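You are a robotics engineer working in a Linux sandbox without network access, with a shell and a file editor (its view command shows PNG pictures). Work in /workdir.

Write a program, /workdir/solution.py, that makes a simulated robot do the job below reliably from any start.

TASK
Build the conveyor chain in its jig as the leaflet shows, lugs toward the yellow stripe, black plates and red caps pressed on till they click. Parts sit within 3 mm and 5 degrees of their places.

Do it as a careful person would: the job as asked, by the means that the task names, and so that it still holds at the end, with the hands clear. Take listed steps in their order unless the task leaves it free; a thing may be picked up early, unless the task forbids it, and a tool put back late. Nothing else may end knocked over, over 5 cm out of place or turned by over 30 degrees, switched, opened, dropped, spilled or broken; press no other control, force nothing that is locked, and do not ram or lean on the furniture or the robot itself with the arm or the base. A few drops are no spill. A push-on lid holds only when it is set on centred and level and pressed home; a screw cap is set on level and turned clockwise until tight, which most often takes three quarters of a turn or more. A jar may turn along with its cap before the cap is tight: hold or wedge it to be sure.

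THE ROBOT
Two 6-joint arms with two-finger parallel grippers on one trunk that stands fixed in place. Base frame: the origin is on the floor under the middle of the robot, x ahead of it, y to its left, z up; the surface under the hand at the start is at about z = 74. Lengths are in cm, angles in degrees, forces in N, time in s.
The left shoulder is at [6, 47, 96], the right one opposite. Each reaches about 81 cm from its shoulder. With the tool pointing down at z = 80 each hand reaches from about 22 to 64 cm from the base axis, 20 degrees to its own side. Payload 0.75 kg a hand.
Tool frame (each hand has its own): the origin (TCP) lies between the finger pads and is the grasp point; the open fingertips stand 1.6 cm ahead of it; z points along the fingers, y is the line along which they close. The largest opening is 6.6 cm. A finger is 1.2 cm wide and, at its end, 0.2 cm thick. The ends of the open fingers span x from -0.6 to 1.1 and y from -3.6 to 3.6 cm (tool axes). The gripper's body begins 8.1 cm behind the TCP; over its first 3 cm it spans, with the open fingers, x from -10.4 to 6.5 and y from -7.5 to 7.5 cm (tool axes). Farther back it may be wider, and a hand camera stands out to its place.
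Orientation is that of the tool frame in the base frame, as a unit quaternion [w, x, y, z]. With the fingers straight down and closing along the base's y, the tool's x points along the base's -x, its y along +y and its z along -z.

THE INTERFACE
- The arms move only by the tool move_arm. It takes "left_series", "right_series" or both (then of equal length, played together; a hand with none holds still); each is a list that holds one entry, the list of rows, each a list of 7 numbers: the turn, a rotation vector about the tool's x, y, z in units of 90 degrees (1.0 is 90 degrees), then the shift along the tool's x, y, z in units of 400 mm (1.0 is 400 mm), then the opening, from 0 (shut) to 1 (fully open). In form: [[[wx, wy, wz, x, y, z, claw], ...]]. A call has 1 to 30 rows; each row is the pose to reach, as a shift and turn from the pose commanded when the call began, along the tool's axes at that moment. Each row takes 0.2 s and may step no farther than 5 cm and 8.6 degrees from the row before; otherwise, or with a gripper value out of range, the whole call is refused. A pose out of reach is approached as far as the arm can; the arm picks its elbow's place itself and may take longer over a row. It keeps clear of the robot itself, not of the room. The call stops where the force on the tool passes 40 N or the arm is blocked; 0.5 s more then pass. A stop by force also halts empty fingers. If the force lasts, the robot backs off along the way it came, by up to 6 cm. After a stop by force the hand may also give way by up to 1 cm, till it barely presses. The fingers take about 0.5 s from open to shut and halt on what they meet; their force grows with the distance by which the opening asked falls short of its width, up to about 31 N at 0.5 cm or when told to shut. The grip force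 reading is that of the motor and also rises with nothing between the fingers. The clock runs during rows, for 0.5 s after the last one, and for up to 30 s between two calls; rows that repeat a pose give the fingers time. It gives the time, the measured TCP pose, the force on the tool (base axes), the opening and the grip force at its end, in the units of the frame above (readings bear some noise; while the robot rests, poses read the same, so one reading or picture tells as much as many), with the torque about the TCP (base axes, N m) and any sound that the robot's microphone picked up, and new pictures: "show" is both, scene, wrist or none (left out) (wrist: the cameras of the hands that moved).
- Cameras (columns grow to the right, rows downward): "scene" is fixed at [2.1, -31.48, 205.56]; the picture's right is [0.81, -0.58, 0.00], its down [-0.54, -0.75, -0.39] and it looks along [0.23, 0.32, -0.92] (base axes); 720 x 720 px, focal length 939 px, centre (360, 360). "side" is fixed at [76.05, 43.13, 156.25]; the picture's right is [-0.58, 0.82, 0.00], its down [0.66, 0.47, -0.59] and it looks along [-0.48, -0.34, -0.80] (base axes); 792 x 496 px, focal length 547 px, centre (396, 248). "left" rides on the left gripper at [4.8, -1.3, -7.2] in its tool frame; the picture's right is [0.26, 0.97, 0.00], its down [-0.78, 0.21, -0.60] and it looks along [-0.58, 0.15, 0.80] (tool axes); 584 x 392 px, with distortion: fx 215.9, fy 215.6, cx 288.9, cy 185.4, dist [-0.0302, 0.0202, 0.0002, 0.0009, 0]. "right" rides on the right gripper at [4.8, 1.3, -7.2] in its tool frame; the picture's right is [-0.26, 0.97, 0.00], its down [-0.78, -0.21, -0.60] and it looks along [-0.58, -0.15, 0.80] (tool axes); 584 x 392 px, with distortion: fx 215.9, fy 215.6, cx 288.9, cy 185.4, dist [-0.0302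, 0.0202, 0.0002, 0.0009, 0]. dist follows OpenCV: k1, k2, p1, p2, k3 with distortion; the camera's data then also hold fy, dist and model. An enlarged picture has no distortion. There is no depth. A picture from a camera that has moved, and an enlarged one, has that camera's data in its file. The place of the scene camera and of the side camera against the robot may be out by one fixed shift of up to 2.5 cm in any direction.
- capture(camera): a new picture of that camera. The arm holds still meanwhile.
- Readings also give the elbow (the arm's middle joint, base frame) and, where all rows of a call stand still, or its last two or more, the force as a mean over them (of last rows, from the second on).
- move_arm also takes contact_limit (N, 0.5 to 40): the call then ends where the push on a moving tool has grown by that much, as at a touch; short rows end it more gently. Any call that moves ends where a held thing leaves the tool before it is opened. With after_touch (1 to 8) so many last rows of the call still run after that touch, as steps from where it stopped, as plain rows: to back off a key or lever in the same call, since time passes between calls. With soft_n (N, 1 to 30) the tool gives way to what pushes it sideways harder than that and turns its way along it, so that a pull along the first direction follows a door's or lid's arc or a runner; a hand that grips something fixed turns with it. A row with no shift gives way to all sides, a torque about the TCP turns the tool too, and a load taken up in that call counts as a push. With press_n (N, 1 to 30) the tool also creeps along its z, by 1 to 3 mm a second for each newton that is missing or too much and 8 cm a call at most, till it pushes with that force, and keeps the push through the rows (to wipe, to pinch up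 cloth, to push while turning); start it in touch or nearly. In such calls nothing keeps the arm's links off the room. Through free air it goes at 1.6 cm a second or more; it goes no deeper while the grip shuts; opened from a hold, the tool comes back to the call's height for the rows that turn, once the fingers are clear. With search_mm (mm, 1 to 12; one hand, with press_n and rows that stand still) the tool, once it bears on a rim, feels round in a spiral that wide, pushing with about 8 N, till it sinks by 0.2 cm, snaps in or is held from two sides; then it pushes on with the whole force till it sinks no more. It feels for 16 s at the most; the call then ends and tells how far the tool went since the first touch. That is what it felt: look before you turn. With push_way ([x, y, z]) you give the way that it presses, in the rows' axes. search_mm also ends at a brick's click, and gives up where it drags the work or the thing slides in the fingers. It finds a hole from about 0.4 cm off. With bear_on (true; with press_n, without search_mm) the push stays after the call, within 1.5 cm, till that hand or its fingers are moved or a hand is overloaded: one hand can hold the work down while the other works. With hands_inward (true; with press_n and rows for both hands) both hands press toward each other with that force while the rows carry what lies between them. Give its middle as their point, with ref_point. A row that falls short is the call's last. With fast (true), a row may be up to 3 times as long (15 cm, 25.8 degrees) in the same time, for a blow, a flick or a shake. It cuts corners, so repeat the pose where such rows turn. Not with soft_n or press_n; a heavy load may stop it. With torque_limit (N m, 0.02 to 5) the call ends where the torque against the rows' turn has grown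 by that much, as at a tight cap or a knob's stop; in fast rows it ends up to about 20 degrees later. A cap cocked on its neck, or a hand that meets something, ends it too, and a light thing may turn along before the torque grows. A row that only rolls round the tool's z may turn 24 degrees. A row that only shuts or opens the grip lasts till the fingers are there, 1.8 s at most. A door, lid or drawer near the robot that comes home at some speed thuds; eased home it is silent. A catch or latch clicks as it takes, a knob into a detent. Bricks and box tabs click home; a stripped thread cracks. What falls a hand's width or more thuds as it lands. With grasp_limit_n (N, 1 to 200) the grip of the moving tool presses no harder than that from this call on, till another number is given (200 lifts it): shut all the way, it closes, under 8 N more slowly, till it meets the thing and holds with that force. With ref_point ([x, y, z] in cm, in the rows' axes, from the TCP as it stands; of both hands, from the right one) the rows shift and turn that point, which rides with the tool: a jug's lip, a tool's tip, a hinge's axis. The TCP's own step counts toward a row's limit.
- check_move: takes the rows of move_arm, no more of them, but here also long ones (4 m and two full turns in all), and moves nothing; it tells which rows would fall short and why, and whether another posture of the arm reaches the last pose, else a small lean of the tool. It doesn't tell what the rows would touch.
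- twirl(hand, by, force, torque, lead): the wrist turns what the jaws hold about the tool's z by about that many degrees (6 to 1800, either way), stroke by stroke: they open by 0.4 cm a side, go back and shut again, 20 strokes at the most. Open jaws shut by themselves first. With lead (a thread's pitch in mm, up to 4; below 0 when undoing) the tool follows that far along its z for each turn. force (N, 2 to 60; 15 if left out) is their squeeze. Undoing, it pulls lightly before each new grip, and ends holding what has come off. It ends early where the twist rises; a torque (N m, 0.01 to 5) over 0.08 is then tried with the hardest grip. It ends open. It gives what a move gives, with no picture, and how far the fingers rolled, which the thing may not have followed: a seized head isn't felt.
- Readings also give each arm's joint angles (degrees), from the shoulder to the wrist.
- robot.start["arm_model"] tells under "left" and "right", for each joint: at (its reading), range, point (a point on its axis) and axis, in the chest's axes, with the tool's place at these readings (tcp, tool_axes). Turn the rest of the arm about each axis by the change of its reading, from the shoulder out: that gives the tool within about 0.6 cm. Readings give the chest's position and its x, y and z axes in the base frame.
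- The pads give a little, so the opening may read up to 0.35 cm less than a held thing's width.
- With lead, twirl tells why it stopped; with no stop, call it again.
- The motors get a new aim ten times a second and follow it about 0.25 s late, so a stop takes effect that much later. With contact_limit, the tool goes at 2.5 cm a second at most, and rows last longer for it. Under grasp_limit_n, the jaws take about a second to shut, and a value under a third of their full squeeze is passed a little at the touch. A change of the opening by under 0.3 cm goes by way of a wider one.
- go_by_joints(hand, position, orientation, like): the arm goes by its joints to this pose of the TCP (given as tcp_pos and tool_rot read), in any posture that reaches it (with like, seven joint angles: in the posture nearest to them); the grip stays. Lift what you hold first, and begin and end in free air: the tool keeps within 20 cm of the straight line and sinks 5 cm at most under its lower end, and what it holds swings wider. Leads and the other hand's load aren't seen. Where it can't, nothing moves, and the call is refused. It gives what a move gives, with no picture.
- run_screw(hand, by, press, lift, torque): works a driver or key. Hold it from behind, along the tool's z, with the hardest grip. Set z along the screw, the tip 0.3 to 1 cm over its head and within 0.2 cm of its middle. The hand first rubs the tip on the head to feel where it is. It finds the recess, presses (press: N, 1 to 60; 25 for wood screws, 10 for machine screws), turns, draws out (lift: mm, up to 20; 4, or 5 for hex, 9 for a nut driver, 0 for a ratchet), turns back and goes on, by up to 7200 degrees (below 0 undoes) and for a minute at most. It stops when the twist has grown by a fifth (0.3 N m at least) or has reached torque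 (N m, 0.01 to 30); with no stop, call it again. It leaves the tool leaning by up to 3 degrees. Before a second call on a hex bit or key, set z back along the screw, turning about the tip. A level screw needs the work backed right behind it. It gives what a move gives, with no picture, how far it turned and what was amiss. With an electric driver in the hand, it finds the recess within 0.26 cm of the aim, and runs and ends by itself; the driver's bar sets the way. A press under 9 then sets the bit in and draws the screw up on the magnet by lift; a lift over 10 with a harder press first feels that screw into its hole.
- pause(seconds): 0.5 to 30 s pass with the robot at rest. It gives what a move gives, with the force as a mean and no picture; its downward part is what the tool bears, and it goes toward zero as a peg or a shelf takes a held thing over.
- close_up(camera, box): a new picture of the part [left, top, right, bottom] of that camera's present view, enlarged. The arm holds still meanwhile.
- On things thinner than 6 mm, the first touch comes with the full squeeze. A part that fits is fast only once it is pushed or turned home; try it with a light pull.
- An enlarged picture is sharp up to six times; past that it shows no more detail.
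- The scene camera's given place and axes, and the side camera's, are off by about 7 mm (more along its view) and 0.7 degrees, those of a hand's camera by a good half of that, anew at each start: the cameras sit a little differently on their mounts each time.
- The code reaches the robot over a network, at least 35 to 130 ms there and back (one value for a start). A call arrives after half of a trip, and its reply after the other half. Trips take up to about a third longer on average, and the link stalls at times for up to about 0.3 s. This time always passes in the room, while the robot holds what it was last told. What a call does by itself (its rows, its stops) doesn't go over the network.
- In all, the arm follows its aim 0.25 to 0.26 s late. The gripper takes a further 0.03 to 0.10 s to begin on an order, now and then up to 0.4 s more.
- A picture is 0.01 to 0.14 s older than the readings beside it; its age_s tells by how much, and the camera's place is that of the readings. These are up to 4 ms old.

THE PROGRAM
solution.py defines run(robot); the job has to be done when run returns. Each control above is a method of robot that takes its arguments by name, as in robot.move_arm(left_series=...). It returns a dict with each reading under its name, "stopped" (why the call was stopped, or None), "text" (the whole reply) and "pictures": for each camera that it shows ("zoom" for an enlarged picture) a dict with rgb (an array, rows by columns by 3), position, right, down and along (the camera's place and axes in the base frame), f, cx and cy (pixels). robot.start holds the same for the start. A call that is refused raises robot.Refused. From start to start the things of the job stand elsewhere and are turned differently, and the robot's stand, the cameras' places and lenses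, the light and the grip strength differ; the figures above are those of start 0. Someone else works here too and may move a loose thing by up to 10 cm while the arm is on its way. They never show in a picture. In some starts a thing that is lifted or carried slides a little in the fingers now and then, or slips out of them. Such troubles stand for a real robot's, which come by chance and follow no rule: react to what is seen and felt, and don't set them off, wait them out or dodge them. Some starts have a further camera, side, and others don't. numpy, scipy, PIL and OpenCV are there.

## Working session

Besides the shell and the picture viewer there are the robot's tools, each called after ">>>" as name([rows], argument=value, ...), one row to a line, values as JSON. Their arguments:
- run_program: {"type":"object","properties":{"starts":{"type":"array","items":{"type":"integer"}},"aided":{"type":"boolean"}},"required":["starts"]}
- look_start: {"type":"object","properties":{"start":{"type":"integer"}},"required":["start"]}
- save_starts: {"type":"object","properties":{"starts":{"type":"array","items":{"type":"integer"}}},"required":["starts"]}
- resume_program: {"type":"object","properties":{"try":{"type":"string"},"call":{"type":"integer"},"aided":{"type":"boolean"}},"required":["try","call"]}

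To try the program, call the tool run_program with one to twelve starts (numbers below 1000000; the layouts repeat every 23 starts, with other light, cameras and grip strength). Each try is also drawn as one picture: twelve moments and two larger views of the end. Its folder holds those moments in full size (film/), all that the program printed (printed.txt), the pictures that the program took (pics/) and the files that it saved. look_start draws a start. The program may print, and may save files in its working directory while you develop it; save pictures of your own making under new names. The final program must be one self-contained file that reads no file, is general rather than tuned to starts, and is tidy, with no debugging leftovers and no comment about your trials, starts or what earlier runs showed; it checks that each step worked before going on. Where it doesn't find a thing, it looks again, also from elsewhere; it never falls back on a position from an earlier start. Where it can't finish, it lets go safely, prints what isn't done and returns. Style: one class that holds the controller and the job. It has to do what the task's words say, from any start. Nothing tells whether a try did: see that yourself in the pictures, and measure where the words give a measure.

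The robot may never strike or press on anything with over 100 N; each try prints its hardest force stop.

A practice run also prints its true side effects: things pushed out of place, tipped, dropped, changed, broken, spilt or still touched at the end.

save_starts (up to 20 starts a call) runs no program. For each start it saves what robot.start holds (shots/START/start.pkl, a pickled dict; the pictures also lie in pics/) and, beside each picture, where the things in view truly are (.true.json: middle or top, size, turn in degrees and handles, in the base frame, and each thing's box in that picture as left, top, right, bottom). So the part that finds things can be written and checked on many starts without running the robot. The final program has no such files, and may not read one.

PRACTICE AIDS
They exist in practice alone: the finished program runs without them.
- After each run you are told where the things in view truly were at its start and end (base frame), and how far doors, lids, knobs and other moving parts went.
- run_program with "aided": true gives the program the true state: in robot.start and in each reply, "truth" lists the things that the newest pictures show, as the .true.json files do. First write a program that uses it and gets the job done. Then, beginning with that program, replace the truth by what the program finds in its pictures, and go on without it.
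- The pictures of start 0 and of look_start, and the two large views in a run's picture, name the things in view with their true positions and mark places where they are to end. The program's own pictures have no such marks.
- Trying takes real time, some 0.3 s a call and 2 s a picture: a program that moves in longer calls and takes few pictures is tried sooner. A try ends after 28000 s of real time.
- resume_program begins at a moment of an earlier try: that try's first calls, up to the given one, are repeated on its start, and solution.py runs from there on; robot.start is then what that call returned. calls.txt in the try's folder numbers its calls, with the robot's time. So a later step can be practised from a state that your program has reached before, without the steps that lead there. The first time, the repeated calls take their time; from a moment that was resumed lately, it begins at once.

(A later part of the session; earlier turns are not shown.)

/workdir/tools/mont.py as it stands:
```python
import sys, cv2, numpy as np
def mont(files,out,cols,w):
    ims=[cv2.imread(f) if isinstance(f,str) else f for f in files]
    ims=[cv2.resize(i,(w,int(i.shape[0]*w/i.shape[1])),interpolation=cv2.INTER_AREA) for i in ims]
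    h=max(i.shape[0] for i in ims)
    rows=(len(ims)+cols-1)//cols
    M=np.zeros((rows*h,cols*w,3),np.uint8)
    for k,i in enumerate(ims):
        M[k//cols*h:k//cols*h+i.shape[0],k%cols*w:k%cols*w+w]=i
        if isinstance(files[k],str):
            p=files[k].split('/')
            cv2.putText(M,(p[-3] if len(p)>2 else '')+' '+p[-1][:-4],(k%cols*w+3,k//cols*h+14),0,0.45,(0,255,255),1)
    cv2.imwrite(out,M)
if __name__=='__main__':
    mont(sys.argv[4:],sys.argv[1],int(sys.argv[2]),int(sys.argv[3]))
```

```bash
cd /workdir && cat src/75_handle.py src/80_job.py; echo ------; cat tools/dev.py; echo -----; cat tmp/x1.py
```

```text
    # ------------------------------------------------------------ handling a part

    def pick(self, plan):
        """Takes the part, over which the hand stands."""
        arm, part, grasp = plan.arm, plan.part, plan.grasp
        tool = plan.turn @ grasp.tool
        top = min(part.kind.height - grasp.tool[2, 3] + FINGERTIP, 3) + 0.5
        self.settle(arm, shifted(part.pose @ tool, UP * max(top, 1.8)), 0.25)
        if not self.sight(arm, part):
            raise RuntimeError(f"the {part.kind.name} was lost from sight")
        arm.opening = min(grasp.width + plan.slack, FULL_OPENING)
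        part.misses.append(part.pose @ tool)
        self.settle(arm, shifted(part.pose @ tool, UP * max(top, 1.2)), 0.1)
        self.land(arm, shifted(part.pose @ tool, -UP * 0.25 * grasp.flush), touches=True)
        before = true_tool(arm)
        if before[2, 3] > (part.pose @ tool)[2, 3] + 0.5:
            raise RuntimeError(f"the fingers did not get down around the {part.kind.name}")
        self.set_opening(arm, 0)
        if abs(arm.width + 0.15 - grasp.width) > 0.35 or arm.width < 0.03:
            self.set_opening(arm, grasp.width + plan.slack)
            raise RuntimeError(f"the fingers missed the {part.kind.name}")
        part.grip = inv(before) @ part.pose @ plan.turn
        part.grip[1, 3] = inv(grasp.tool)[1, 3]
        arm.held, part.grasp = part, grasp
        self.move(arm, shifted(before, UP * 2.5))
        self.look_at_held(arm)

    def watch_held(self, arm, picture):
        """Measures how the held part sits in the fingers."""
        part, tool = arm.held, true_tool(arm)
        shape, guess = part.kind.shape, tool @ part.grip
        hiders, tips = solids_at(fingers_shape(arm.width), tool), carry(tool, UP)
        doubt = spread(2 if part.kind.radius > 2 else 1, 0.12)
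        found = fit(shape, guess, [picture], doubt, 10, hiders, tips)
        for swing in (0, -10, 10, -20, 20, -35, 35):
            if found.score < 0.55:
                start = nudged(guess, np.r_[tool[:3, 1] * np.radians(swing), 0, 0, 0], tips)
                start = fit(shape, slide(shape, start, picture, 40, hiders), [picture], doubt * 9, 20, hiders).pose
                found = better(found, fit(shape, start, [picture], doubt, 8, hiders))
        if found.score < 0.4:
            raise RuntimeError(f"the {part.kind.name} was not made out in the fingers")
        part.grip = inv(tool) @ found.pose

    def check_grip(self, arm):
        """Refuses a grip in which the part has turned or slid too far to be set in."""
        lean = np.degrees(np.arccos(-arm.held.grip[2, 2]))
        slid = carry(inv(arm.held.grip), UP * FINGERTIP) - carry(arm.held.grasp.tool, UP * FINGERTIP)
        if lean > 40 or abs(arm.held.grip[1, 2]) > 0.2 or slid[2] > (0.22 if arm.held.grasp.flush else 0.65):
            raise RuntimeError(f"the {arm.held.kind.name} has slid in the fingers")

    def look_at_held(self, arm):
        self.watch_held(arm, self.look(arm, carry(true_tool(arm) @ arm.held.grip, arm.held.kind.corners), 1.5))

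    def let_go(self, arm, slack=0.9):
        part, arm.held = arm.held, None
        part.pose, part.misses = true_tool(arm) @ part.grip, []
        self.set_opening(arm, arm.width + slack)

    def set_down(self, arm, goal):
        """Lowers the held part until it stands on the table, and lets go."""
        part = arm.held
        self.travel(arm, shifted(goal @ inv(part.grip), UP * 3.5))
        with suppress(RuntimeError):
            self.look_at_held(arm)
        tool = goal @ inv(part.grip)
        self.settle(arm, shifted(tool, UP * 1.5), 0.25, 2)
        for rise in (0.7, -0.15):
            self.land(arm, shifted(tool, UP * rise), touches=True)
            if true_tool(arm)[2, 3] > tool[2, 3] + rise + 0.3:
                break
        self.let_go(arm, 1.4)
        part.pose = goal

    def look_at_seat(self, arm, seat, height):
        points = carry(self.jig @ seat.pose, seat.kind.corners)
        return self.look(arm, [points, points + UP * (height - seat.kind.level)], 5.5 - 0.9 * seat.kind.radius)

    def watch_seat(self, arm, seat, height):
        """Looks at a seat and at the part held over it; gives how far the part is below that height."""
        picture = self.look_at_seat(arm, seat, height)
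        self.watch_held(arm, picture)
        if not self.locate(arm, picture) and not self.look_at_jig(arm):
            raise RuntimeError("the jig was not made out")
        return height - self.height_of(seat, true_tool(arm) @ arm.held.grip)

    def over_seat(self, arm, seat, turned, height):
        """The pose of the hand at which its part is right over the seat, at a height from the jig's top."""
        self.check_grip(arm)
        return shifted(self.jig @ seat.pose @ turned @ inv(arm.held.grip), UP * (height - seat.kind.level))

    def line_up(self, arm, seat, turned, height):
        for _ in range(4):
            self.settle(arm, self.over_seat(arm, seat, turned, height), 0.1)
            self.watch_seat(arm, seat, height)
            if norm(gap(self.over_seat(arm, seat, turned, height), true_tool(arm)) * [2, 2, 2, 1, 1, 0.4]) < 0.15:
                return

    def height_of(self, seat, frame):
        """How high over the jig's top the higher end of a part is."""
        ends = ENDS if len(seat.joints) > 1 else [0]
        return carry(inv(self.jig) @ frame, [(x, 0, 0) for x in ends])[:, 2].max()

    def enter(self, arm, seat, turned, entry):
        """Gets the held part over the top of a pin, post or bush, or over a pocket's rim."""
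        pocket = seat.kind is PIN_LINK
        for attempt, aside in enumerate(FEELERS):
            goal = self.over_seat(arm, seat, turned, entry - (0.35 if pocket else 0.5))
            # A link that is on its pin already can only swing about it to find the post.
            step = np.r_[0, 0, aside[0] / PITCH, 0, 0, 0] if entry == POST_TOP else np.r_[0, 0, 0, aside]
            self.land(arm, nudged(goal, step, goal[:3, 3]), touches=True)
            if pocket:
                self.rub(arm)
            depth = self.watch_seat(arm, seat, entry)
            if 0.08 < depth < 0.25 and not self.clicked:
                dbg('MORE %.2f' % depth)
                self.move(arm, shifted(true_tool(arm), -UP * 0.3), push=1.5)
                depth = self.watch_seat(arm, seat, entry)
            dbg('ENTRY', seat.kind.name, seat.joints, entry, attempt, 'h=%.2f' % (entry - depth), fg(gap(inv(self.jig) @ true_tool(arm) @ arm.held.grip, seat.pose @ turned)), 'click' * self.clicked)
            if self.clicked or depth > (0.1 if pocket else 0.22):
                return
            self.settle(arm, self.over_seat(arm, seat, turned, entry + 0.3), 0.1, 2)
        raise RuntimeError(f"the {seat.kind.name} did not go on")

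    def press_home(self, arm, seat):
        """Pushes the held part down until it lies on the one below it, or clicks."""
        kind = seat.kind
        depth = kind.level - self.height_of(seat, true_tool(arm) @ arm.held.grip)
        for push in (5, 9, 13, 17) if kind.clicks else (2, 3, 4):
            self.move(arm, shifted(true_tool(arm), UP * depth), 0.7, push)
            depth = self.watch_seat(arm, seat, kind.level)
            dbg('PUSH', push, 'h=%.2f' % (kind.level - depth), 'click' * self.clicked)
            if self.clicked if kind.clicks else depth > -0.25:
                break

    def shows(self, arm, seat):
        """Tells whether a picture shows a part at home in the seat."""
        picture = self.look_at_seat(arm, seat, seat.kind.level)
        self.locate(arm, picture, seat)
        shrunk = [(planes + (0, 0, 0, 0.09), corners) for planes, corners in solids_at(self.assembly(), self.jig)]
        found = fit(seat.kind.shape, self.jig @ seat.pose, [picture], spread(0.3, 0.02), 4, self.in_hand(arm) + shrunk)
        dbg('SEATED', seat.kind.name, seat.joints, '%.2f' % found.score, found.count, 'click' * self.clicked)
        return found.count > 50 and found.score > (0.62 if seat.kind is PIN_LINK else 0.47)

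    def leave(self, arm):
        """Lets go of a part in the jig and lifts the hand off it."""
        with suppress(RuntimeError):
            self.move(arm, true_tool(arm))
        self.placed = arm, arm.held
        self.let_go(arm)
        self.move(arm, shifted(true_tool(arm), UP * 3.5))

    def check_seat(self, seat):
        """Counts the part that was left in the jig as built if it has clicked home or is seen at home."""
        arm, part = self.placed
        self.set_opening(arm, FULL_OPENING)
        dbg('NOTE shows' if seat.kind.clicks and not self.shows(arm, seat) else '')
        home = self.clicked if seat.kind.clicks else self.shows(arm, seat)
        if not home and not seat.kind.clicks:
            self.travel(arm, self.view_pose(arm, (self.jig @ seat.pose)[:2, 3], 11, -40 * arm.sign))
            home = self.look_at_jig(arm) and self.shows(arm, seat)
        self.placed, self.clicked = None, False
        if home:
            self.loose = [thing for thing in self.loose if thing is not part]
            self.built.append(seat)

    def insert(self, arm, seat, turned):
        """Lowers the held part into its seat and lets go."""
        self.travel(arm, self.over_seat(arm, seat, turned, seat.entries[0] + 2))
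        self.look_at_jig(arm)
        self.watch_seat(arm, seat, seat.entries[0] + 2)
        self.line_up(arm, seat, turned, seat.entries[0] + 0.4)
        self.clicked = False
        for entry in seat.entries:
            self.enter(arm, seat, turned, entry)
        self.press_home(arm, seat)
        self.leave(arm)

    # ------------------------------------------------------------ the job

    def reaches(self, plan):
        """Asks the robot whether the hand gets to a part without meeting the robot's body."""
        arm = plan.arm
        aim = tool_at(arm, joints_for(arm, shifted(plan.part.pose @ plan.turn @ plan.grasp.tool, -UP * 0.7)))
        if aim[0, 3] > 32:
            return True
        reply = self.robot.check_move(**{arm.side + "_series": [rows_for(arm, [aim])]})
        return "body" not in reply["text"]

    def approach(self, seat):
        """Chooses a part for a seat and brings a hand over it; gives the plan once the part was seen there."""
        for _ in range(12):
            self.seek(seat.kind)
            parts = self.parts_of(seat.kind)
            on_jig = [part for part in parts if (np.abs(inv(self.jig) @ part.pose)[:2, 3] < (16, 3)).all()]
            plans = [self.plan(part, seat) for part in on_jig or parts]
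            plan = min(plans, key=lambda one: one.cost - 0.03 * one.part.pose[1, 3], default=None)
            if plan is None or plan.cost == np.inf:
                break
            dbg('PLAN', seat.kind.name, seat.joints, plan.arm.side, 'cost %.1f' % plan.cost, fmt(plan.part.pose), 'tool', fmt(plan.part.pose @ plan.turn @ plan.grasp.tool @ pose(axes=DOWN)), 'w', plan.grasp.width, plan.slack, plan.seats, fmt(plan.goal))
            arm, part, before = plan.arm, plan.part, plan.part.pose
            self.travel(arm, shifted(before @ plan.turn @ plan.grasp.tool, UP * 7))
            self.set_opening(arm, FULL_OPENING)
            if not self.sight(arm, part):
                self.look_for(arm, part)
            elif not self.reaches(plan):
                part.misses.append(part.pose @ plan.turn @ plan.grasp.tool)
            elif norm(gap(part.pose, before) * [5, 5, 5, 1, 1, 1]) < 0.9:
                return plan
        return None

    def advance(self, seat):
        """Moves a part into the seat or nearer to it; tells whether there was one to move."""
        plan = self.approach(seat)
        if plan:
            self.pick(plan)
            if plan.seats:
                self.insert(plan.arm, seat, plan.goal_turn)
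            else:
                self.set_down(plan.arm, plan.goal @ plan.goal_turn)
        return plan is not None

    def put_aside(self, arm):
        """Sets the held part down at the nearest free spot."""
        part = arm.held
        spots, near = self.free_spots(part)
        tools = spots[:, None] @ part.kind.turns @ inv(part.grip)
        costs = self.strain(arm, tools) + 0.01 * norm(joints_for(arm, tools) - arm.joints, axis=-1) + near[:, None]
        self.set_down(arm, tools[least_at(costs)] @ part.grip)

    def recover(self, arm, seat):
        """Gets a hand clear after trouble, and leaves, puts down or looks for the part that it had."""
        part = arm.held
        place = part and (inv(self.jig) @ true_tool(arm) @ part.grip)[:3, 3]
        over_seat = part and norm(place[:2] - seat.pose[:2, 3]) < 1
        if over_seat and (arm.width < EMPTY or self.clicked or place[2] < seat.entries[0] - 0.5):
            return self.leave(arm)
        if part and arm.width < EMPTY:
            self.let_go(arm)
        if not arm.parked:
            self.free(arm)
        if arm.held:
            self.put_aside(arm)
        elif part:
            self.look_for(arm, part)

    def fill(self, seat):
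        """Tries until a seat holds its part; tells whether it does."""
        for _ in range(20):
            try:
                if self.troubled:
                    for arm in self.arms:
                        self.recover(arm, seat)
                    self.troubled = False
                elif self.placed:
                    self.check_seat(seat)
                elif not self.advance(seat):
                    return False
            except (RuntimeError, self.robot.Refused) as trouble:
                dbg('TROUBLE', trouble)
                self.troubled = True
            if self.built and self.built[-1] is seat:
                return True
        return False

    def prepare(self):
        for arm in self.arms[::-1]:
            self.calibrate(arm)
            if not self.leaflet:
                self.find_leaflet(arm)
            self.survey(arm)
        for thing in self.loose: dbg('FOUND', thing.kind.name, fmt(thing.pose))
        dbg('COUNTS', [sum(t.kind is k for t in self.loose) for k in KINDS])

    def work(self):
        self.prepare()
        for seat in SEATS[len(self.built):]:
            if not self.fill(seat):
                print(f"Not done: the {seat.kind.name} at joints {seat.joints} and all steps after it.")
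                break
        for arm in self.arms:
            self.park(arm)


def run(robot):
    ChainBuilder(robot).work()
------


# ======== development hooks (not part of the final program)
import pickle, time, traceback, sys, copy
np.set_printoptions(suppress=True, linewidth=200, precision=2)
LOG = []; TXT = open('log.txt', 'w'); STATE = dict(n=0, t=0, t0=time.time())
def dbg(*a): print('[%d]' % STATE['n'], *a, file=TXT, flush=True)
def fmt(T): return '(%.2f %.2f %.2f y%.1f t%.1f)' % (*T[:3, 3], yaw_of(T), tilt_of(T))
def fg(g): return '<%.1f %.1f %.1f | %.2f %.2f %.2f>' % (*np.degrees(g[:3]), *g[3:])
def who(k=2):
    f = sys._getframe(k); out = []
    while f and len(out) < 5:
        if f.f_code.co_name not in ('send', 'drive', 'follow', 'snap', 'look', 'call', 'w', '_snap', '_send'): out.append(f.f_code.co_name)
        f = f.f_back
    return '<'.join(out[:3])
class Spy:
    def __init__(s, r): s.r = r; s.start = r.start; s.Refused = r.Refused
    def __getattr__(s, name):
        def call(**k):
            STATE['n'] += 1
            r = getattr(s.r, name)(**k); STATE['last'] = r; STATE['t'] = r.get('time_s', STATE['t'])
            if name == 'move_arm':
                odd = {a: b for a, b in r.items() if a not in s.start and 'mean force' not in a and 'allow a turn' not in a and a != 'truth'}
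                if odd or r['stopped']: dbg('REPLY', r['stopped'], odd)
            return r
        return call
_fit = fit
def fit(shape, guess, pictures, doubt, reach=8, hiders=(), *a, **k):
    f = _fit(shape, guess, pictures, doubt, reach, hiders, *a, **k); n = getattr(pictures[0], 'n', -1)
    name = next((q.name for q in globals().get('KINDS', []) if q.shape is shape), 'jig' if len(shape.edges) > 600 else 'other')
    LOG.append(dict(what='fit', n=n, name=name, guess=guess, pose=f.pose, score=f.score, count=f.count, camera=pictures[0].camera.copy(), who=who()))
    v = visible_edges(shape, f.pose, pictures[0], hiders)
    if len(v.index): o, w = edges_near(pictures[0], v, 3); LOG[-1]['dots'] = (v.pixels.astype(np.float32), (w * np.exp(-.5 * (o / 1.1) ** 2)).max(1).astype(np.float16))
    if f.count: dbg('  fit', name, who(), 's=%.2f n=%d' % (f.score, f.count), fmt(f.pose), fg(gap(f.pose, guess)))
    return f
__snap, __send = ChainBuilder.snap, ChainBuilder.send
def _snap(self, arm, box):
    p = __snap(self, arm, box); p.n = STATE['n']
    LOG.append(dict(what='pic', n=p.n, side=arm.side, camera=p.camera.copy(), f=p.f, centre=p.centre, joints=arm.joints, width=arm.width, eye=arm.eye, jig=self.jig, who=who(), errors=arm.errors.copy(), built=len(self.built), held=arm.held and (arm.held.kind.name, arm.held.grip.copy()), truth=STATE['last'].get('truth')))
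    return p
def _send(self, arm, aims, **k):
    q0 = arm.joints
    try: return __send(self, arm, aims, **k)
    finally:
        r = STATE['last']; c = joints_at(arm, aims[-1])
        LOG.append(dict(what='move', n=STATE['n'], side=arm.side, q0=q0, q=arm.joints, c=c, rows=len(aims), lag=arm.lag.copy(), who=who(), tool=true_tool(arm), F=r.get(arm.side + '_wrist_force'), t=STATE['t'], J=np.array(r[arm.side + '_joint angles'])[[0, 1, 3, 4, 5, 6]]))
        dbg(arm.side[0], who(), len(aims), fmt(true_tool(arm) @ pose(axes=DOWN)), 'lag', (c - arm.joints).round(1), 'F', r.get(arm.side + '_wrist_force'), 'w', arm.width)
ChainBuilder.snap, ChainBuilder.send = _snap, _send
__land = ChainBuilder.land
def w(self, arm, goal, *a, **k):
    r = __land(self, arm, goal, *a, **k); dbg('  miss', fg(gap(goal, true_tool(arm))), 'elbow %.0f' % arm.joints[2]); LOG[-1]['miss'] = gap(goal, true_tool(arm)); return r
ChainBuilder.land = w
import io
def _known(): return list(KINDS) + list(SEATS) + [g for k in KINDS for g in k.grasps]
SAVED = {}; RESUME = None
def _save(job):
    ids = {id(o): i for i, o in enumerate(_known())}
    class P(pickle.Pickler):
        def persistent_id(s, o): return ids.get(id(o))
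    for a in job.arms: a.view.rgb = None
    b = io.BytesIO(); P(b).dump({k: v for k, v in job.__dict__.items() if k != 'robot'}); SAVED[STATE['n']] = b.getvalue()
def _load(job, data):
    K = _known()
    class U(pickle.Unpickler):
        def persistent_load(s, i): return K[i]
    job.__dict__.update(U(io.BytesIO(data)).load())
def _hook(name):
    f = getattr(ChainBuilder, name)
    def call(self, *a, **k):
        _save(self); return f(self, *a, **k)
    setattr(ChainBuilder, name, call)
_hook('advance'); _hook('recover')
def run(robot):
    if RESUME:
        job = ChainBuilder.__new__(ChainBuilder); job.robot = Spy(robot); STATE['n'] = RESUME[1]
        _load(job, RESUME[0]); ChainBuilder.prepare = lambda self: None
    else: job = ChainBuilder(Spy(robot))
    try: job.work()
    except Exception: print(traceback.format_exc()[-900:])
    finally:
        pickle.dump(LOG, open('log.pkl', 'wb')); pickle.dump(SAVED, open('states.pkl', 'wb'))
        print('built', len(job.built), 'calls', STATE['n'], 'sim %.0f real %.0f cpu %.0f' % (STATE['t'], time.time() - STATE['t0'], time.process_time()))
-----
SEATS[:] = [SEATS[0], SEATS[1], SEATS[3]]
ChainBuilder.survey = lambda self, arm, leeway=0: [self.scan(arm, self.jig[:2, 3] + (a, b * arm.sign)) for a, b in ((-14, 12), (2, 12), (18, 12), (18, 36), (2, 36), (-14, 36))]
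_enter = ChainBuilder.enter
def lean(self, arm, push): return joints_at(arm, arm.aim) - push * error_rates(arm)[5, OFFSETS] / JOINT_STIFFNESS
def rub2(self, arm, size, rows=28):
    beats = np.arange(1, rows + 1) * np.pi / 2
    swings = np.outer(np.sin(beats * 4 / rows), [0.55, 0, 0, 0, 0, 0.55]) + np.outer(np.sin(beats), [0, 0, 0, 0, 1.6, 0])
    self.send(arm, [tool_at(arm, j) for j in joints_at(arm, arm.aim) + swings * size])
def rub3(self, arm, size, rows=18):
    beats = np.arange(1, rows + 1) * np.pi / 3
    swings = np.outer(np.cos(beats), [0, 0, 0, 1.4, 0, 0]) + np.outer(np.sin(beats), [0, 0, 0, 0, 1.1, 0]) + np.outer(np.sin(beats / 3), [0, 0, 0, 0, 0, 1.0])
    self.send(arm, [tool_at(arm, j) for j in joints_at(arm, arm.aim) + np.vstack([swings * size, np.zeros(6)])])
def enter(self, arm, seat, turned, entry):
    if seat.kind is PIN_LINK: return _enter(self, arm, seat, turned, entry)
    rng = np.random.default_rng(1)
    for trial in range(STATE.get('trial', 0), 45):
        STATE['trial'] = trial + 1
        k = trial % 3
        aside = circle(0.1, 5)[trial // 3 % 5]
        out = []; g0 = arm.held.grip
        self.land(arm, shifted(self.over_seat(arm, seat, turned, entry - (0.5 if k == 0 else 0.2)), aside), touches=True)
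        if k: self.send(arm, [tool_at(arm, lean(self, arm, p)) for p in (1, 2, 3)])
        out.append(self.watch_seat(arm, seat, entry))
        if out[-1] < 0.25:
            (rub3 if k == 2 else rub2)(self, arm, 1.0)
            out.append(self.watch_seat(arm, seat, entry))
        dbg('EXP', k, trial // 3 % 5, np.round(out, 2).tolist(), fg(gap(arm.held.grip, g0)))
        self.move(arm, shifted(true_tool(arm), UP * (out[-1] + 0.5)))
        self.line_up(arm, seat, turned, entry + 0.4)
    return _enter(self, arm, seat, turned, entry)
ChainBuilder.enter = enter
```

```bash
cd /workdir && cat sm; cat lg; cat tools/see.py; cat tools/lib.py; cat tools/ed.py
```

```text
#!/usr/bin/env python3
# sm RUN[:start] [from] [to] : compact story of runs
import sys,re,glob
a=sys.argv[1]; lo=int(sys.argv[2]) if len(sys.argv)>2 else 0; hi=int(sys.argv[3]) if len(sys.argv)>3 else 10**6
ds=['/workdir/runs/'+a.replace(':','_start')] if ':' in a else sorted(glob.glob('/workdir/runs/%s_*'%a),key=lambda d:int(d.split('start')[1]))
S={'pin link':'P','bush link':'B','roller':'R','black plate':'K','lug plate':'L','cap':'C'}
for d in ds:
    out=[];last=None
    for l in open(d+'/log.txt'):
        m=re.match(r'\[(\d+)\] (COUNTS|PLAN|TROUBLE|SEATED|REPLY|ENTRY|NOTE) (.*)',l)
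        if not m or not lo<=int(m[1])<=hi: continue
        n,t,r=m.groups()
        for k,v in S.items(): r=r.replace('the '+k,v).replace(k,v)
        r=r.replace('the ','').replace('; commanded pose is now measured one','')
        if t=='COUNTS': out.append(r.replace(', ',''))
        elif t=='PLAN':
            q=re.match(r'(\w) \[(\d).*?\] (\w)\w+ cost (\S+)',r); s=q[1]+q[2]
            out.append(('| %s '%s if s!=last else '')+'%s%s'%(q[3],n)+('' if 'True' in r else '>')+('(%.0f)'%float(q[4]) if float(q[4])>6 else ''));last=s
        elif t=='TROUBLE': out.append('!%s:%s!'%(n,re.sub(r'(left|right) arm |stopped: stopped in row \d+ \(\w+ hand\): ','',r)[:34]))
        elif t=='NOTE': out.append('{%s %s}'%(n,r[:40]))
        elif t=='SEATED':
            v=float(re.findall(r'-?\d+\.\d+',r)[0]);out.append('ok' if v>.55 else 'seat%.2f'%v)
        elif t=='ENTRY':
            k=int(re.search(r' (\d+) h=',r)[1])
            if k>1:
                if out[-1][0]=='e': out.pop()
                out.append('e%d'%k)
        elif 'heard' in r and "'snap'" not in r: out.append('%s:%s'%(n,re.search(r"'heard': '(.*?)'",r)[1]))
    print(d.split('/')[-1][4:]+':',' '.join(out))
#!/bin/sh
# lg RUN from to [grep -v pattern]
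f=$(ls -d /workdir/runs/$(echo $1 | sed 's/:/_start/')* | head -1)/log.txt
case $1 in *:*) f=/workdir/runs/$(echo $1 | sed 's/:/_start/')/log.txt;; esac
awk -v a=$2 -v b=$3 '{n=substr($1,2)+0} n>=a&&n<=b' $f | grep -v -E "${4:-zzzz}" | sed 's/  */ /g' | cut -c1-${W:-170}
# see.py run cols width n n n-m ...  (prefix r: raw)
exec(open('/workdir/tools/lib.py').read())
if os.path.exists('/workdir/tmp/a.jpg'): os.remove('/workdir/tmp/a.jpg')
R=Run(sys.argv[1]);ims=[]
for a in sys.argv[4:]:
    if ':' in a: R=Run(a);continue
    raw=a[0]=='r';a=a.lstrip('r').split('-')
    for n in range(int(a[0]),int(a[-1])+1):
        if n not in R.pics: continue
        p=R.pic(n);im=draw(p,[])
        if not raw:
            for l in R.fits(n):
                if 'dots' in l:
                    for u,k in zip(*l['dots']): cv2.circle(im,tuple(int(round(x*16)) for x in (u+.5)*1.5-.5),16,(0,255,255) if k>.4 else (255,0,255),-1,cv2.LINE_AA,4)
        ims.append(label(im,'%d %s'%(n,p.l['who'].split('<')[0])))
mont(ims,'/workdir/tmp/a.jpg',int(sys.argv[2]),int(sys.argv[3]))
import pickle,glob,sys,time,json,os
for f in sorted(glob.glob('/workdir/src/*.py')): exec(compile(open(f).read(),f,'exec')) if not os.path.basename(f)[0] in '6789' else None
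exec(''.join(open(f).read() for f in sorted(glob.glob('/workdir/src/[6-9]*.py'))))
sys.path.insert(0,'/workdir/tools')
from mont import mont
np.set_printoptions(suppress=True,linewidth=200,precision=2)
def fmt(T): return '(%.2f %.2f %.2f y%.1f t%.1f)' % (*T[:3, 3], yaw_of(T), tilt_of(T))
def fg(g): return '<%.1f %.1f %.1f | %.2f %.2f %.2f>' % (*np.degrees(g[:3]), *g[3:])
class Run:
    def __init__(s,name):
        s.dir=glob.glob('/workdir/runs/'+name.replace(':','_start')+('' if ':' in name else '*'))[0];s.log=pickle.load(open(s.dir+'/log.pkl','rb'))
        F=sorted(glob.glob(s.dir+'/pics/*zoom.png'),key=lambda f:int(f.split('/')[-1].split('_')[0]));P=[l for l in s.log if l['what']=='pic']
        if len(F)!=len(P): print('pics',len(F),'logged',len(P))
        s.pics={l['n']:dict(l,file=f) for l,f in zip(P,F)}
        for l in P:
            f=s.dir+'/p%d.jpg'%l['n']
            if os.path.exists(f): s.pics[l['n']]=dict(l,file=f)
    def pic(s,n):
        l=s.pics[n];p=new_picture(dict(rgb=cv2.imread(l['file'])[...,::-1],f=l['f'],cx=l['centre'][0]+.5,cy=l['centre'][1]+.5),l['camera']);p.l=l;p.n=n;p.tool=l['camera']@inv(l['eye']);return p
    def fits(s,n): return [l for l in s.log if l['what']=='fit' and l['n']==n]
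def draw(p,items,hiders=(),s=1.5,im=None):
    if im is None: im=cv2.resize(np.clip(p.rgb,0,255).astype(np.uint8)[...,::-1],None,fx=s,fy=s,interpolation=cv2.INTER_CUBIC)
    for sh,T in items:
        v=visible_edges(sh,T,p,hiders)
        if not len(v.index): continue
        o,w=edges_near(p,v,3);h=(w*np.exp(-.5*(o/1.1)**2)).max(1)
        for u,k in zip(v.pixels,h): cv2.circle(im,tuple(int(round(x*16)) for x in (u+.5)*s-.5),16,(0,255,255) if k>.4 else (255,0,255),-1,cv2.LINE_AA,4)
    return im
def label(im,t,at=(4,22),c=(0,255,255),k=.7): cv2.putText(im,t,tuple(map(int,at)),0,k,(0,0,0),4);cv2.putText(im,t,tuple(map(int,at)),0,k,c,1,cv2.LINE_AA);return im
def calib(build,par,free,pics,Ts,doubt,hid=None,its=(10,8,6,4,3,3,2,2),sig=0.3):
    """build(par[,pic]) -> shape; each picture has its own pose with prior covariance doubt"""
    par=dict(par);p0=dict(par);Ts=list(Ts);G=list(Ts);n=len(free);W=inv(doubt)
    for width in its:
        H=np.zeros((n+6*len(pics),)*2);g=np.zeros(len(H));sc=[];cache={}
        for i,(p,T) in enumerate(zip(pics,Ts)):
            a=(p.key,) if build.__code__.co_argcount>1 else ()
            if a not in cache: cache[a]=(build(SimpleNamespace(**par),*a),[build(SimpleNamespace(**{**par,k:par[k]+1e-5}),*a) for k in free])
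            sh,shs=cache[a]
            v=visible_edges(sh,T,p,hid[i] if hid else ());o,w=edges_near(p,v,max(width,3));eye=carry(inv(T),p.camera[:3,3])
            Jp=np.array([((project(p,carry(T,all_edges(s2,eye)[0][v.index]))-v.pixels)*v.normals).sum(1)/1e-5 for s2 in shs]).T
            Jp[np.abs(Jp)>1000]=0
            Jm=np.c_[Jp,edge_rates(p,v,T[:3,3])];vt=w**2*np.exp(-.5*(o/(width/2.2))**2);vt/=vt.sum(1,keepdims=True)+.15
            ix=np.r_[np.arange(n),n+6*i+np.arange(6)];H[np.ix_(ix,ix)]+=Jm.T@(Jm*vt.sum(1)[:,None]);g[ix]+=Jm.T@(vt*o).sum(1)
            H[np.ix_(ix[n:],ix[n:])]+=W;g[ix[n:]]-=W@gap(T,G[i])
            sc.append((w*np.exp(-.5*(o/1.1)**2)).max(1).mean())
        H[range(n),range(n)]+=1/sig**2;g[:n]-=np.array([par[k]-p0[k] for k in free])/sig**2
        d=np.linalg.solve(H,g)
        for k,x in zip(free,d): par[k]+=x
        Ts=[nudged(T,d[n+6*i:n+6*i+6],T[:3,3]) for i,T in enumerate(Ts)]
    sd=np.sqrt(np.diag(inv(H)))
    print(' '.join('%s=%.3f(%.3f)'%(k,par[k],s) for k,s in zip(free,sd)),'score',np.round(sc,2))
    return par,Ts
def scene_of(p):
    """assembly shape and hiders for a logged picture"""
    l=p.l;job=ChainBuilder.__new__(ChainBuilder);job.built=SEATS[:l['built']]
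    hid=solids_at(fingers_shape(l['width']),p.tool)
    if l['held']: hid=hid+solids_at(KIND[l['held'][0]].shape,p.tool@l['held'][1])
    return job.assembly(),hid
KIND={k.name:k for k in KINDS}
import io
def job_at(run,n):
    S=pickle.load(open('/workdir/runs/'+run.replace(':','_start')+'/states.pkl','rb'));n=max(k for k in S if k<=n)
    K=list(KINDS)+list(SEATS)+[g for k in KINDS for g in k.grasps]
    class U(pickle.Unpickler):
        def persistent_load(s,i): return K[i]
    job=ChainBuilder.__new__(ChainBuilder);job.__dict__.update(U(io.BytesIO(S[n])).load());return job
def dbg(*a): pass
def sub(f,a,b):
    import glob
    f=glob.glob('/workdir/src/'+f+'*')[0] if f[0].isdigit() else f
    s=open(f).read(); assert s.count(a)==1,(f,a,s.count(a)); open(f,'w').write(s.replace(a,b))
def cut(f,a,b,new):
    import glob
    f=glob.glob('/workdir/src/'+f+'*')[0] if f[0].isdigit() else f
    s=open(f).read(); i=s.index(a); j=s.index(b,i) if b else len(s); open(f,'w').write(s[:i]+new+s[j:])
```

```bash
cd /workdir && W=170 ./lg 021:11 815 862 'miss|fit' | head -70
```

```text
[815] l land<enter<enter 9 (41.97 7.27 81.72 y-167.7 t24.0) lag [ 0.2 0.4 0.4 -0.8 -0.4 0.7] F [0.0, -1.0, 8.4] w 1.4
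[816] ENTRY bush link [2, 3] 3.7 1 h=3.76 <0.1 -1.0 -0.1 | 0.37 0.36 3.71> 
[817] l land<settle<enter 8 (41.88 7.40 82.28 y-167.9 t24.2) lag [ 0.1 0.3 0.3 -0.2 -0.4 0. ] F [-0.6, 0.5, 1.0] w 1.39
[818] l land<settle<enter 7 (41.62 7.47 82.17 y-168.0 t24.2) lag [ 0.2 0.5 0.1 -0.2 -0.5 0.2] F [0.0, 0.1, 1.2] w 1.39
[819] l land<enter<enter 9 (41.76 7.50 81.63 y-167.9 t24.6) lag [ 0.2 0.7 0.2 -0.5 -0.9 0.4] F [-3.2, 4.5, 8.9] w 1.4
[820] MORE 0.14
[821] l move<enter<enter 1 (41.82 7.51 81.61 y-167.8 t24.6) lag [-0.1 1.1 -0.3 -0.1 -0.5 -0.4] F [-5.9, 7.8, 9.0] w 1.4
[822] ENTRY bush link [2, 3] 3.7 2 h=3.56 <-0.6 -0.3 -1.1 | 0.08 0.14 3.55> 
[823] l land<settle<enter 8 (41.67 7.44 82.04 y-166.7 t25.8) lag [ 0.3 0.3 0.1 -0.6 -0.5 0.7] F [-0.7, 0.9, 0.5] w 1.39
[824] l land<enter<enter 9 (41.91 7.41 81.73 y-166.8 t25.7) lag [ 0.2 0.6 0.6 -0.3 -1.1 0.1] F [-4.1, 3.7, 9.5] w 1.4
[825] ENTRY bush link [2, 3] 3.7 3 h=3.65 <-1.0 -0.1 -1.3 | 0.16 0.23 3.64> 
[826] l land<settle<enter 7 (41.73 7.43 82.15 y-165.6 t27.0) lag [ 0.2 0.4 0.1 -0.5 -0.4 0.3] F [0.8, 0.0, 0.4] w 1.39
[827] l land<enter<enter 9 (41.77 7.48 81.57 y-165.2 t27.0) lag [ 0.2 0.6 0.2 -0.5 -0.7 0.4] F [-1.1, 1.4, 9.6] w 1.4
[828] MORE 0.15
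[829] l move<enter<enter 1 (41.84 7.48 81.52 y-164.9 t27.0) lag [-0.1 1.1 -0.5 -0.4 -0.2 -0.1] F [-3.0, 3.6, 9.3] w 1.41
[830] ENTRY bush link [2, 3] 3.7 4 h=3.53 <-1.5 -0.8 -1.2 | 0.10 0.16 3.49> 
[831] l land<settle<enter 8 (41.79 7.45 82.06 y-163.7 t28.6) lag [ 0. 0.5 -0.2 -0.4 0.1 0.4] F [-0.4, -0.9, 0.5] w 1.4
[832] l land<settle<enter 7 (41.67 7.32 81.98 y-163.9 t28.7) lag [ 0.2 0.3 0.2 -0.3 -0.2 0.4] F [-0.9, -1.7, 1.8] w 1.4
[833] l land<enter<enter 9 (41.50 7.49 81.16 y-163.7 t28.5) lag [ 0.2 0.3 0.1 -0.1 -0.4 0.5] F [0.1, 1.1, 1.5] w 1.4
[834] ENTRY bush link [2, 3] 3.7 5 h=3.09 <-0.4 0.5 0.2 | 0.09 -0.02 3.07> 
[835] l move<press_home<insert 6 (41.66 7.44 78.44 y-163.6 t28.9) lag [ 0. 0.9 -0. -0.9 -1.1 -0.2] F [-6.6, 9.4, 13.9] w 1.4
[836] PUSH 2 h=0.37 
[837] l move<press_home<insert 3 (41.72 7.44 78.46 y-163.2 t29.0) lag [-0.1 1.2 -0.3 -1.1 -0.8 -0. ] F [-6.6, 7.7, 12.3] w 1.4
[838] PUSH 3 h=0.37 
[839] l move<press_home<insert 3 (41.77 7.43 78.46 y-162.8 t28.8) lag [-0.1 1.5 -0.5 -1.3 -0.6 -0.3] F [-8.2, 10.7, 15.0] w 1.4
[840] PUSH 4 h=0.38 
[841] l move<leave<insert 2 (41.76 7.43 78.50 y-162.6 t28.6) lag [-0.1 -0.2 -0.8 0.2 0.1 0. ] F [-4.0, 5.4, -1.0] w 1.4
[842] l set_opening<let_go<leave 1 (41.86 7.40 78.58 y-162.7 t29.0) lag [-0.1 -0.2 -0.7 -0.1 0. 0.1] F [-1.6, 1.5, -0.2] w 2.3
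[843] l move<leave<insert 3 (41.81 7.38 82.22 y-162.9 t28.8) lag [-0.1 -1.1 -0.9 -0.1 0.4 0. ] F [0.9, 0.4, -4.4] w 2.3
[844] l set_opening<check_seat<fill 1 (41.81 7.37 82.26 y-162.9 t28.8) lag [-0.1 -1.1 -0.8 -0.1 0.3 -0. ] F [0.9, -1.6, -3.5] w 6.6
[844] 
[845] SEATED bush link [2, 3] 0.45 219 
[846] l swing<travel<check_seat 19 (42.12 4.91 84.96 y-40.4 t0.3) lag [ 0.1 0.9 -0.8 -0.4 0.3 -0.2] F [0.3, -0.6, 2.0] w 6.6
[848] SEATED bush link [2, 3] 0.24 254 
[848] PLAN bush link [2, 3] left cost 0.8 (41.99 5.07 76.33 y86.8 t1.6) tool (41.94 7.55 78.65 y176.6 t8.4) w 1.48 1.6 True (42.00 5.00 76.00 y-91.8 t0.0)
[849] l swing<travel<approach 21 (41.88 7.63 85.71 y177.4 t8.5) lag [ 0. 0.4 0.3 -0.1 -0.4 0.6] F [-0.6, 1.4, 1.9] w 6.6
[851] l land<settle<pick 7 (42.16 7.53 81.67 y176.1 t8.6) lag [ 0.3 1.2 0.5 -0.9 -0.9 0.6] F [-4.6, 4.9, 14.1] w 6.6
[852] l land<settle<pick 6 (42.37 7.33 81.69 y176.3 t8.9) lag [ 0.3 1.9 0.6 -1.1 -0.7 0.8] F [-3.3, 2.8, 20.1] w 6.6
[853] l land<settle<pick 6 (42.38 7.32 81.68 y175.9 t8.8) lag [ 0.4 2.4 1.1 -1.3 -1. 0.6] F [-2.0, 1.2, 26.7] w 6.6
[854] l land<settle<pick 6 (42.38 7.31 81.67 y175.8 t8.9) lag [ 0.4 3.1 1.2 -1.6 -0.9 0.5] F [-1.4, 0.2, 33.7] w 6.6
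[856] REPLY stopped in row 6 (left hand): the force on the tool passed its limit at 46 N (the readings are from after the stop); the commanded pose is now the measured on
[856] l land<settle<pick 6 (43.00 7.55 81.66 y172.1 t8.8) lag [ 0.1 3.7 1.6 -2. -1.4 0.8] F [0.2, -1.7, 3.1] w 3.51
[856] TROUBLE the left arm stopped: stopped in row 6 (left hand): the force on the tool passed its limit at 46 N (the readings are from after the stop); the commanded pos
[857] REPLY None {'stops so far': '1, the hardest at 46 N'}
[857] l free<recover<fill 3 (42.85 7.96 82.72 y171.9 t7.7) lag [-0.1 -1.4 -0.1 -0.1 -0.1 0. ] F [2.1, -1.0, -3.2] w 3.11
[858] REPLY None {'stops so far': '1, the hardest at 46 N'}
[858] l free<recover<fill 3 (42.85 7.94 85.20 y171.6 t7.7) lag [-0.1 -1.4 -0.2 -0.2 -0.1 -0. ] F [1.3, -0.1, -2.7] w 3.11
[858] PLAN bush link [2, 3] left cost 1.0 (42.29 4.94 76.28 y81.5 t0.0) tool (42.49 7.47 78.54 y-8.5 t8.0) w 1.48 1.6 True (42.00 5.00 76.00 y-91.8 t0.0)
[859] REPLY None {'stops so far': '1, the hardest at 46 N'}
[859] l swing<travel<approach 23 (42.42 7.79 86.18 y-19.1 t7.7) lag [-0.1 -0.9 -0.3 -0.1 0. -0.1] F [5.4, -7.4, -1.6] w 3.11
[860] REPLY None {'stops so far': '1, the hardest at 46 N'}
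[860] l swing<travel<approach 2 (42.50 7.66 85.65 y-8.3 t8.1) lag [-0.1 0.6 0.1 0. -0.2 -0.2] F [-1.6, 1.7, 1.3] w 3.11
[861] REPLY None {'stops so far': '1, the hardest at 46 N'}
[861] l set_opening<approach<advance 1 (42.48 7.67 85.50 y-8.3 t8.0) lag [-0.2 0.5 0. 0.1 -0.1 -0.2] F [-0.2, -0.8, 1.7] w 6.6
[862] PLAN bush link [2, 3] left cost 1.2 (42.72 4.86 76.43 y70.8 t0.0) tool (43.56 7.25 78.63 y-19.2 t0.0) w 1.48 1.6 True (42.00 5.00 76.00 y-91.8 t0.0)
```

```bash
cd /workdir && python3 tools/see.py 021:11 3 600 840 845 848 850 855 r862
```

```text
(no output)
```

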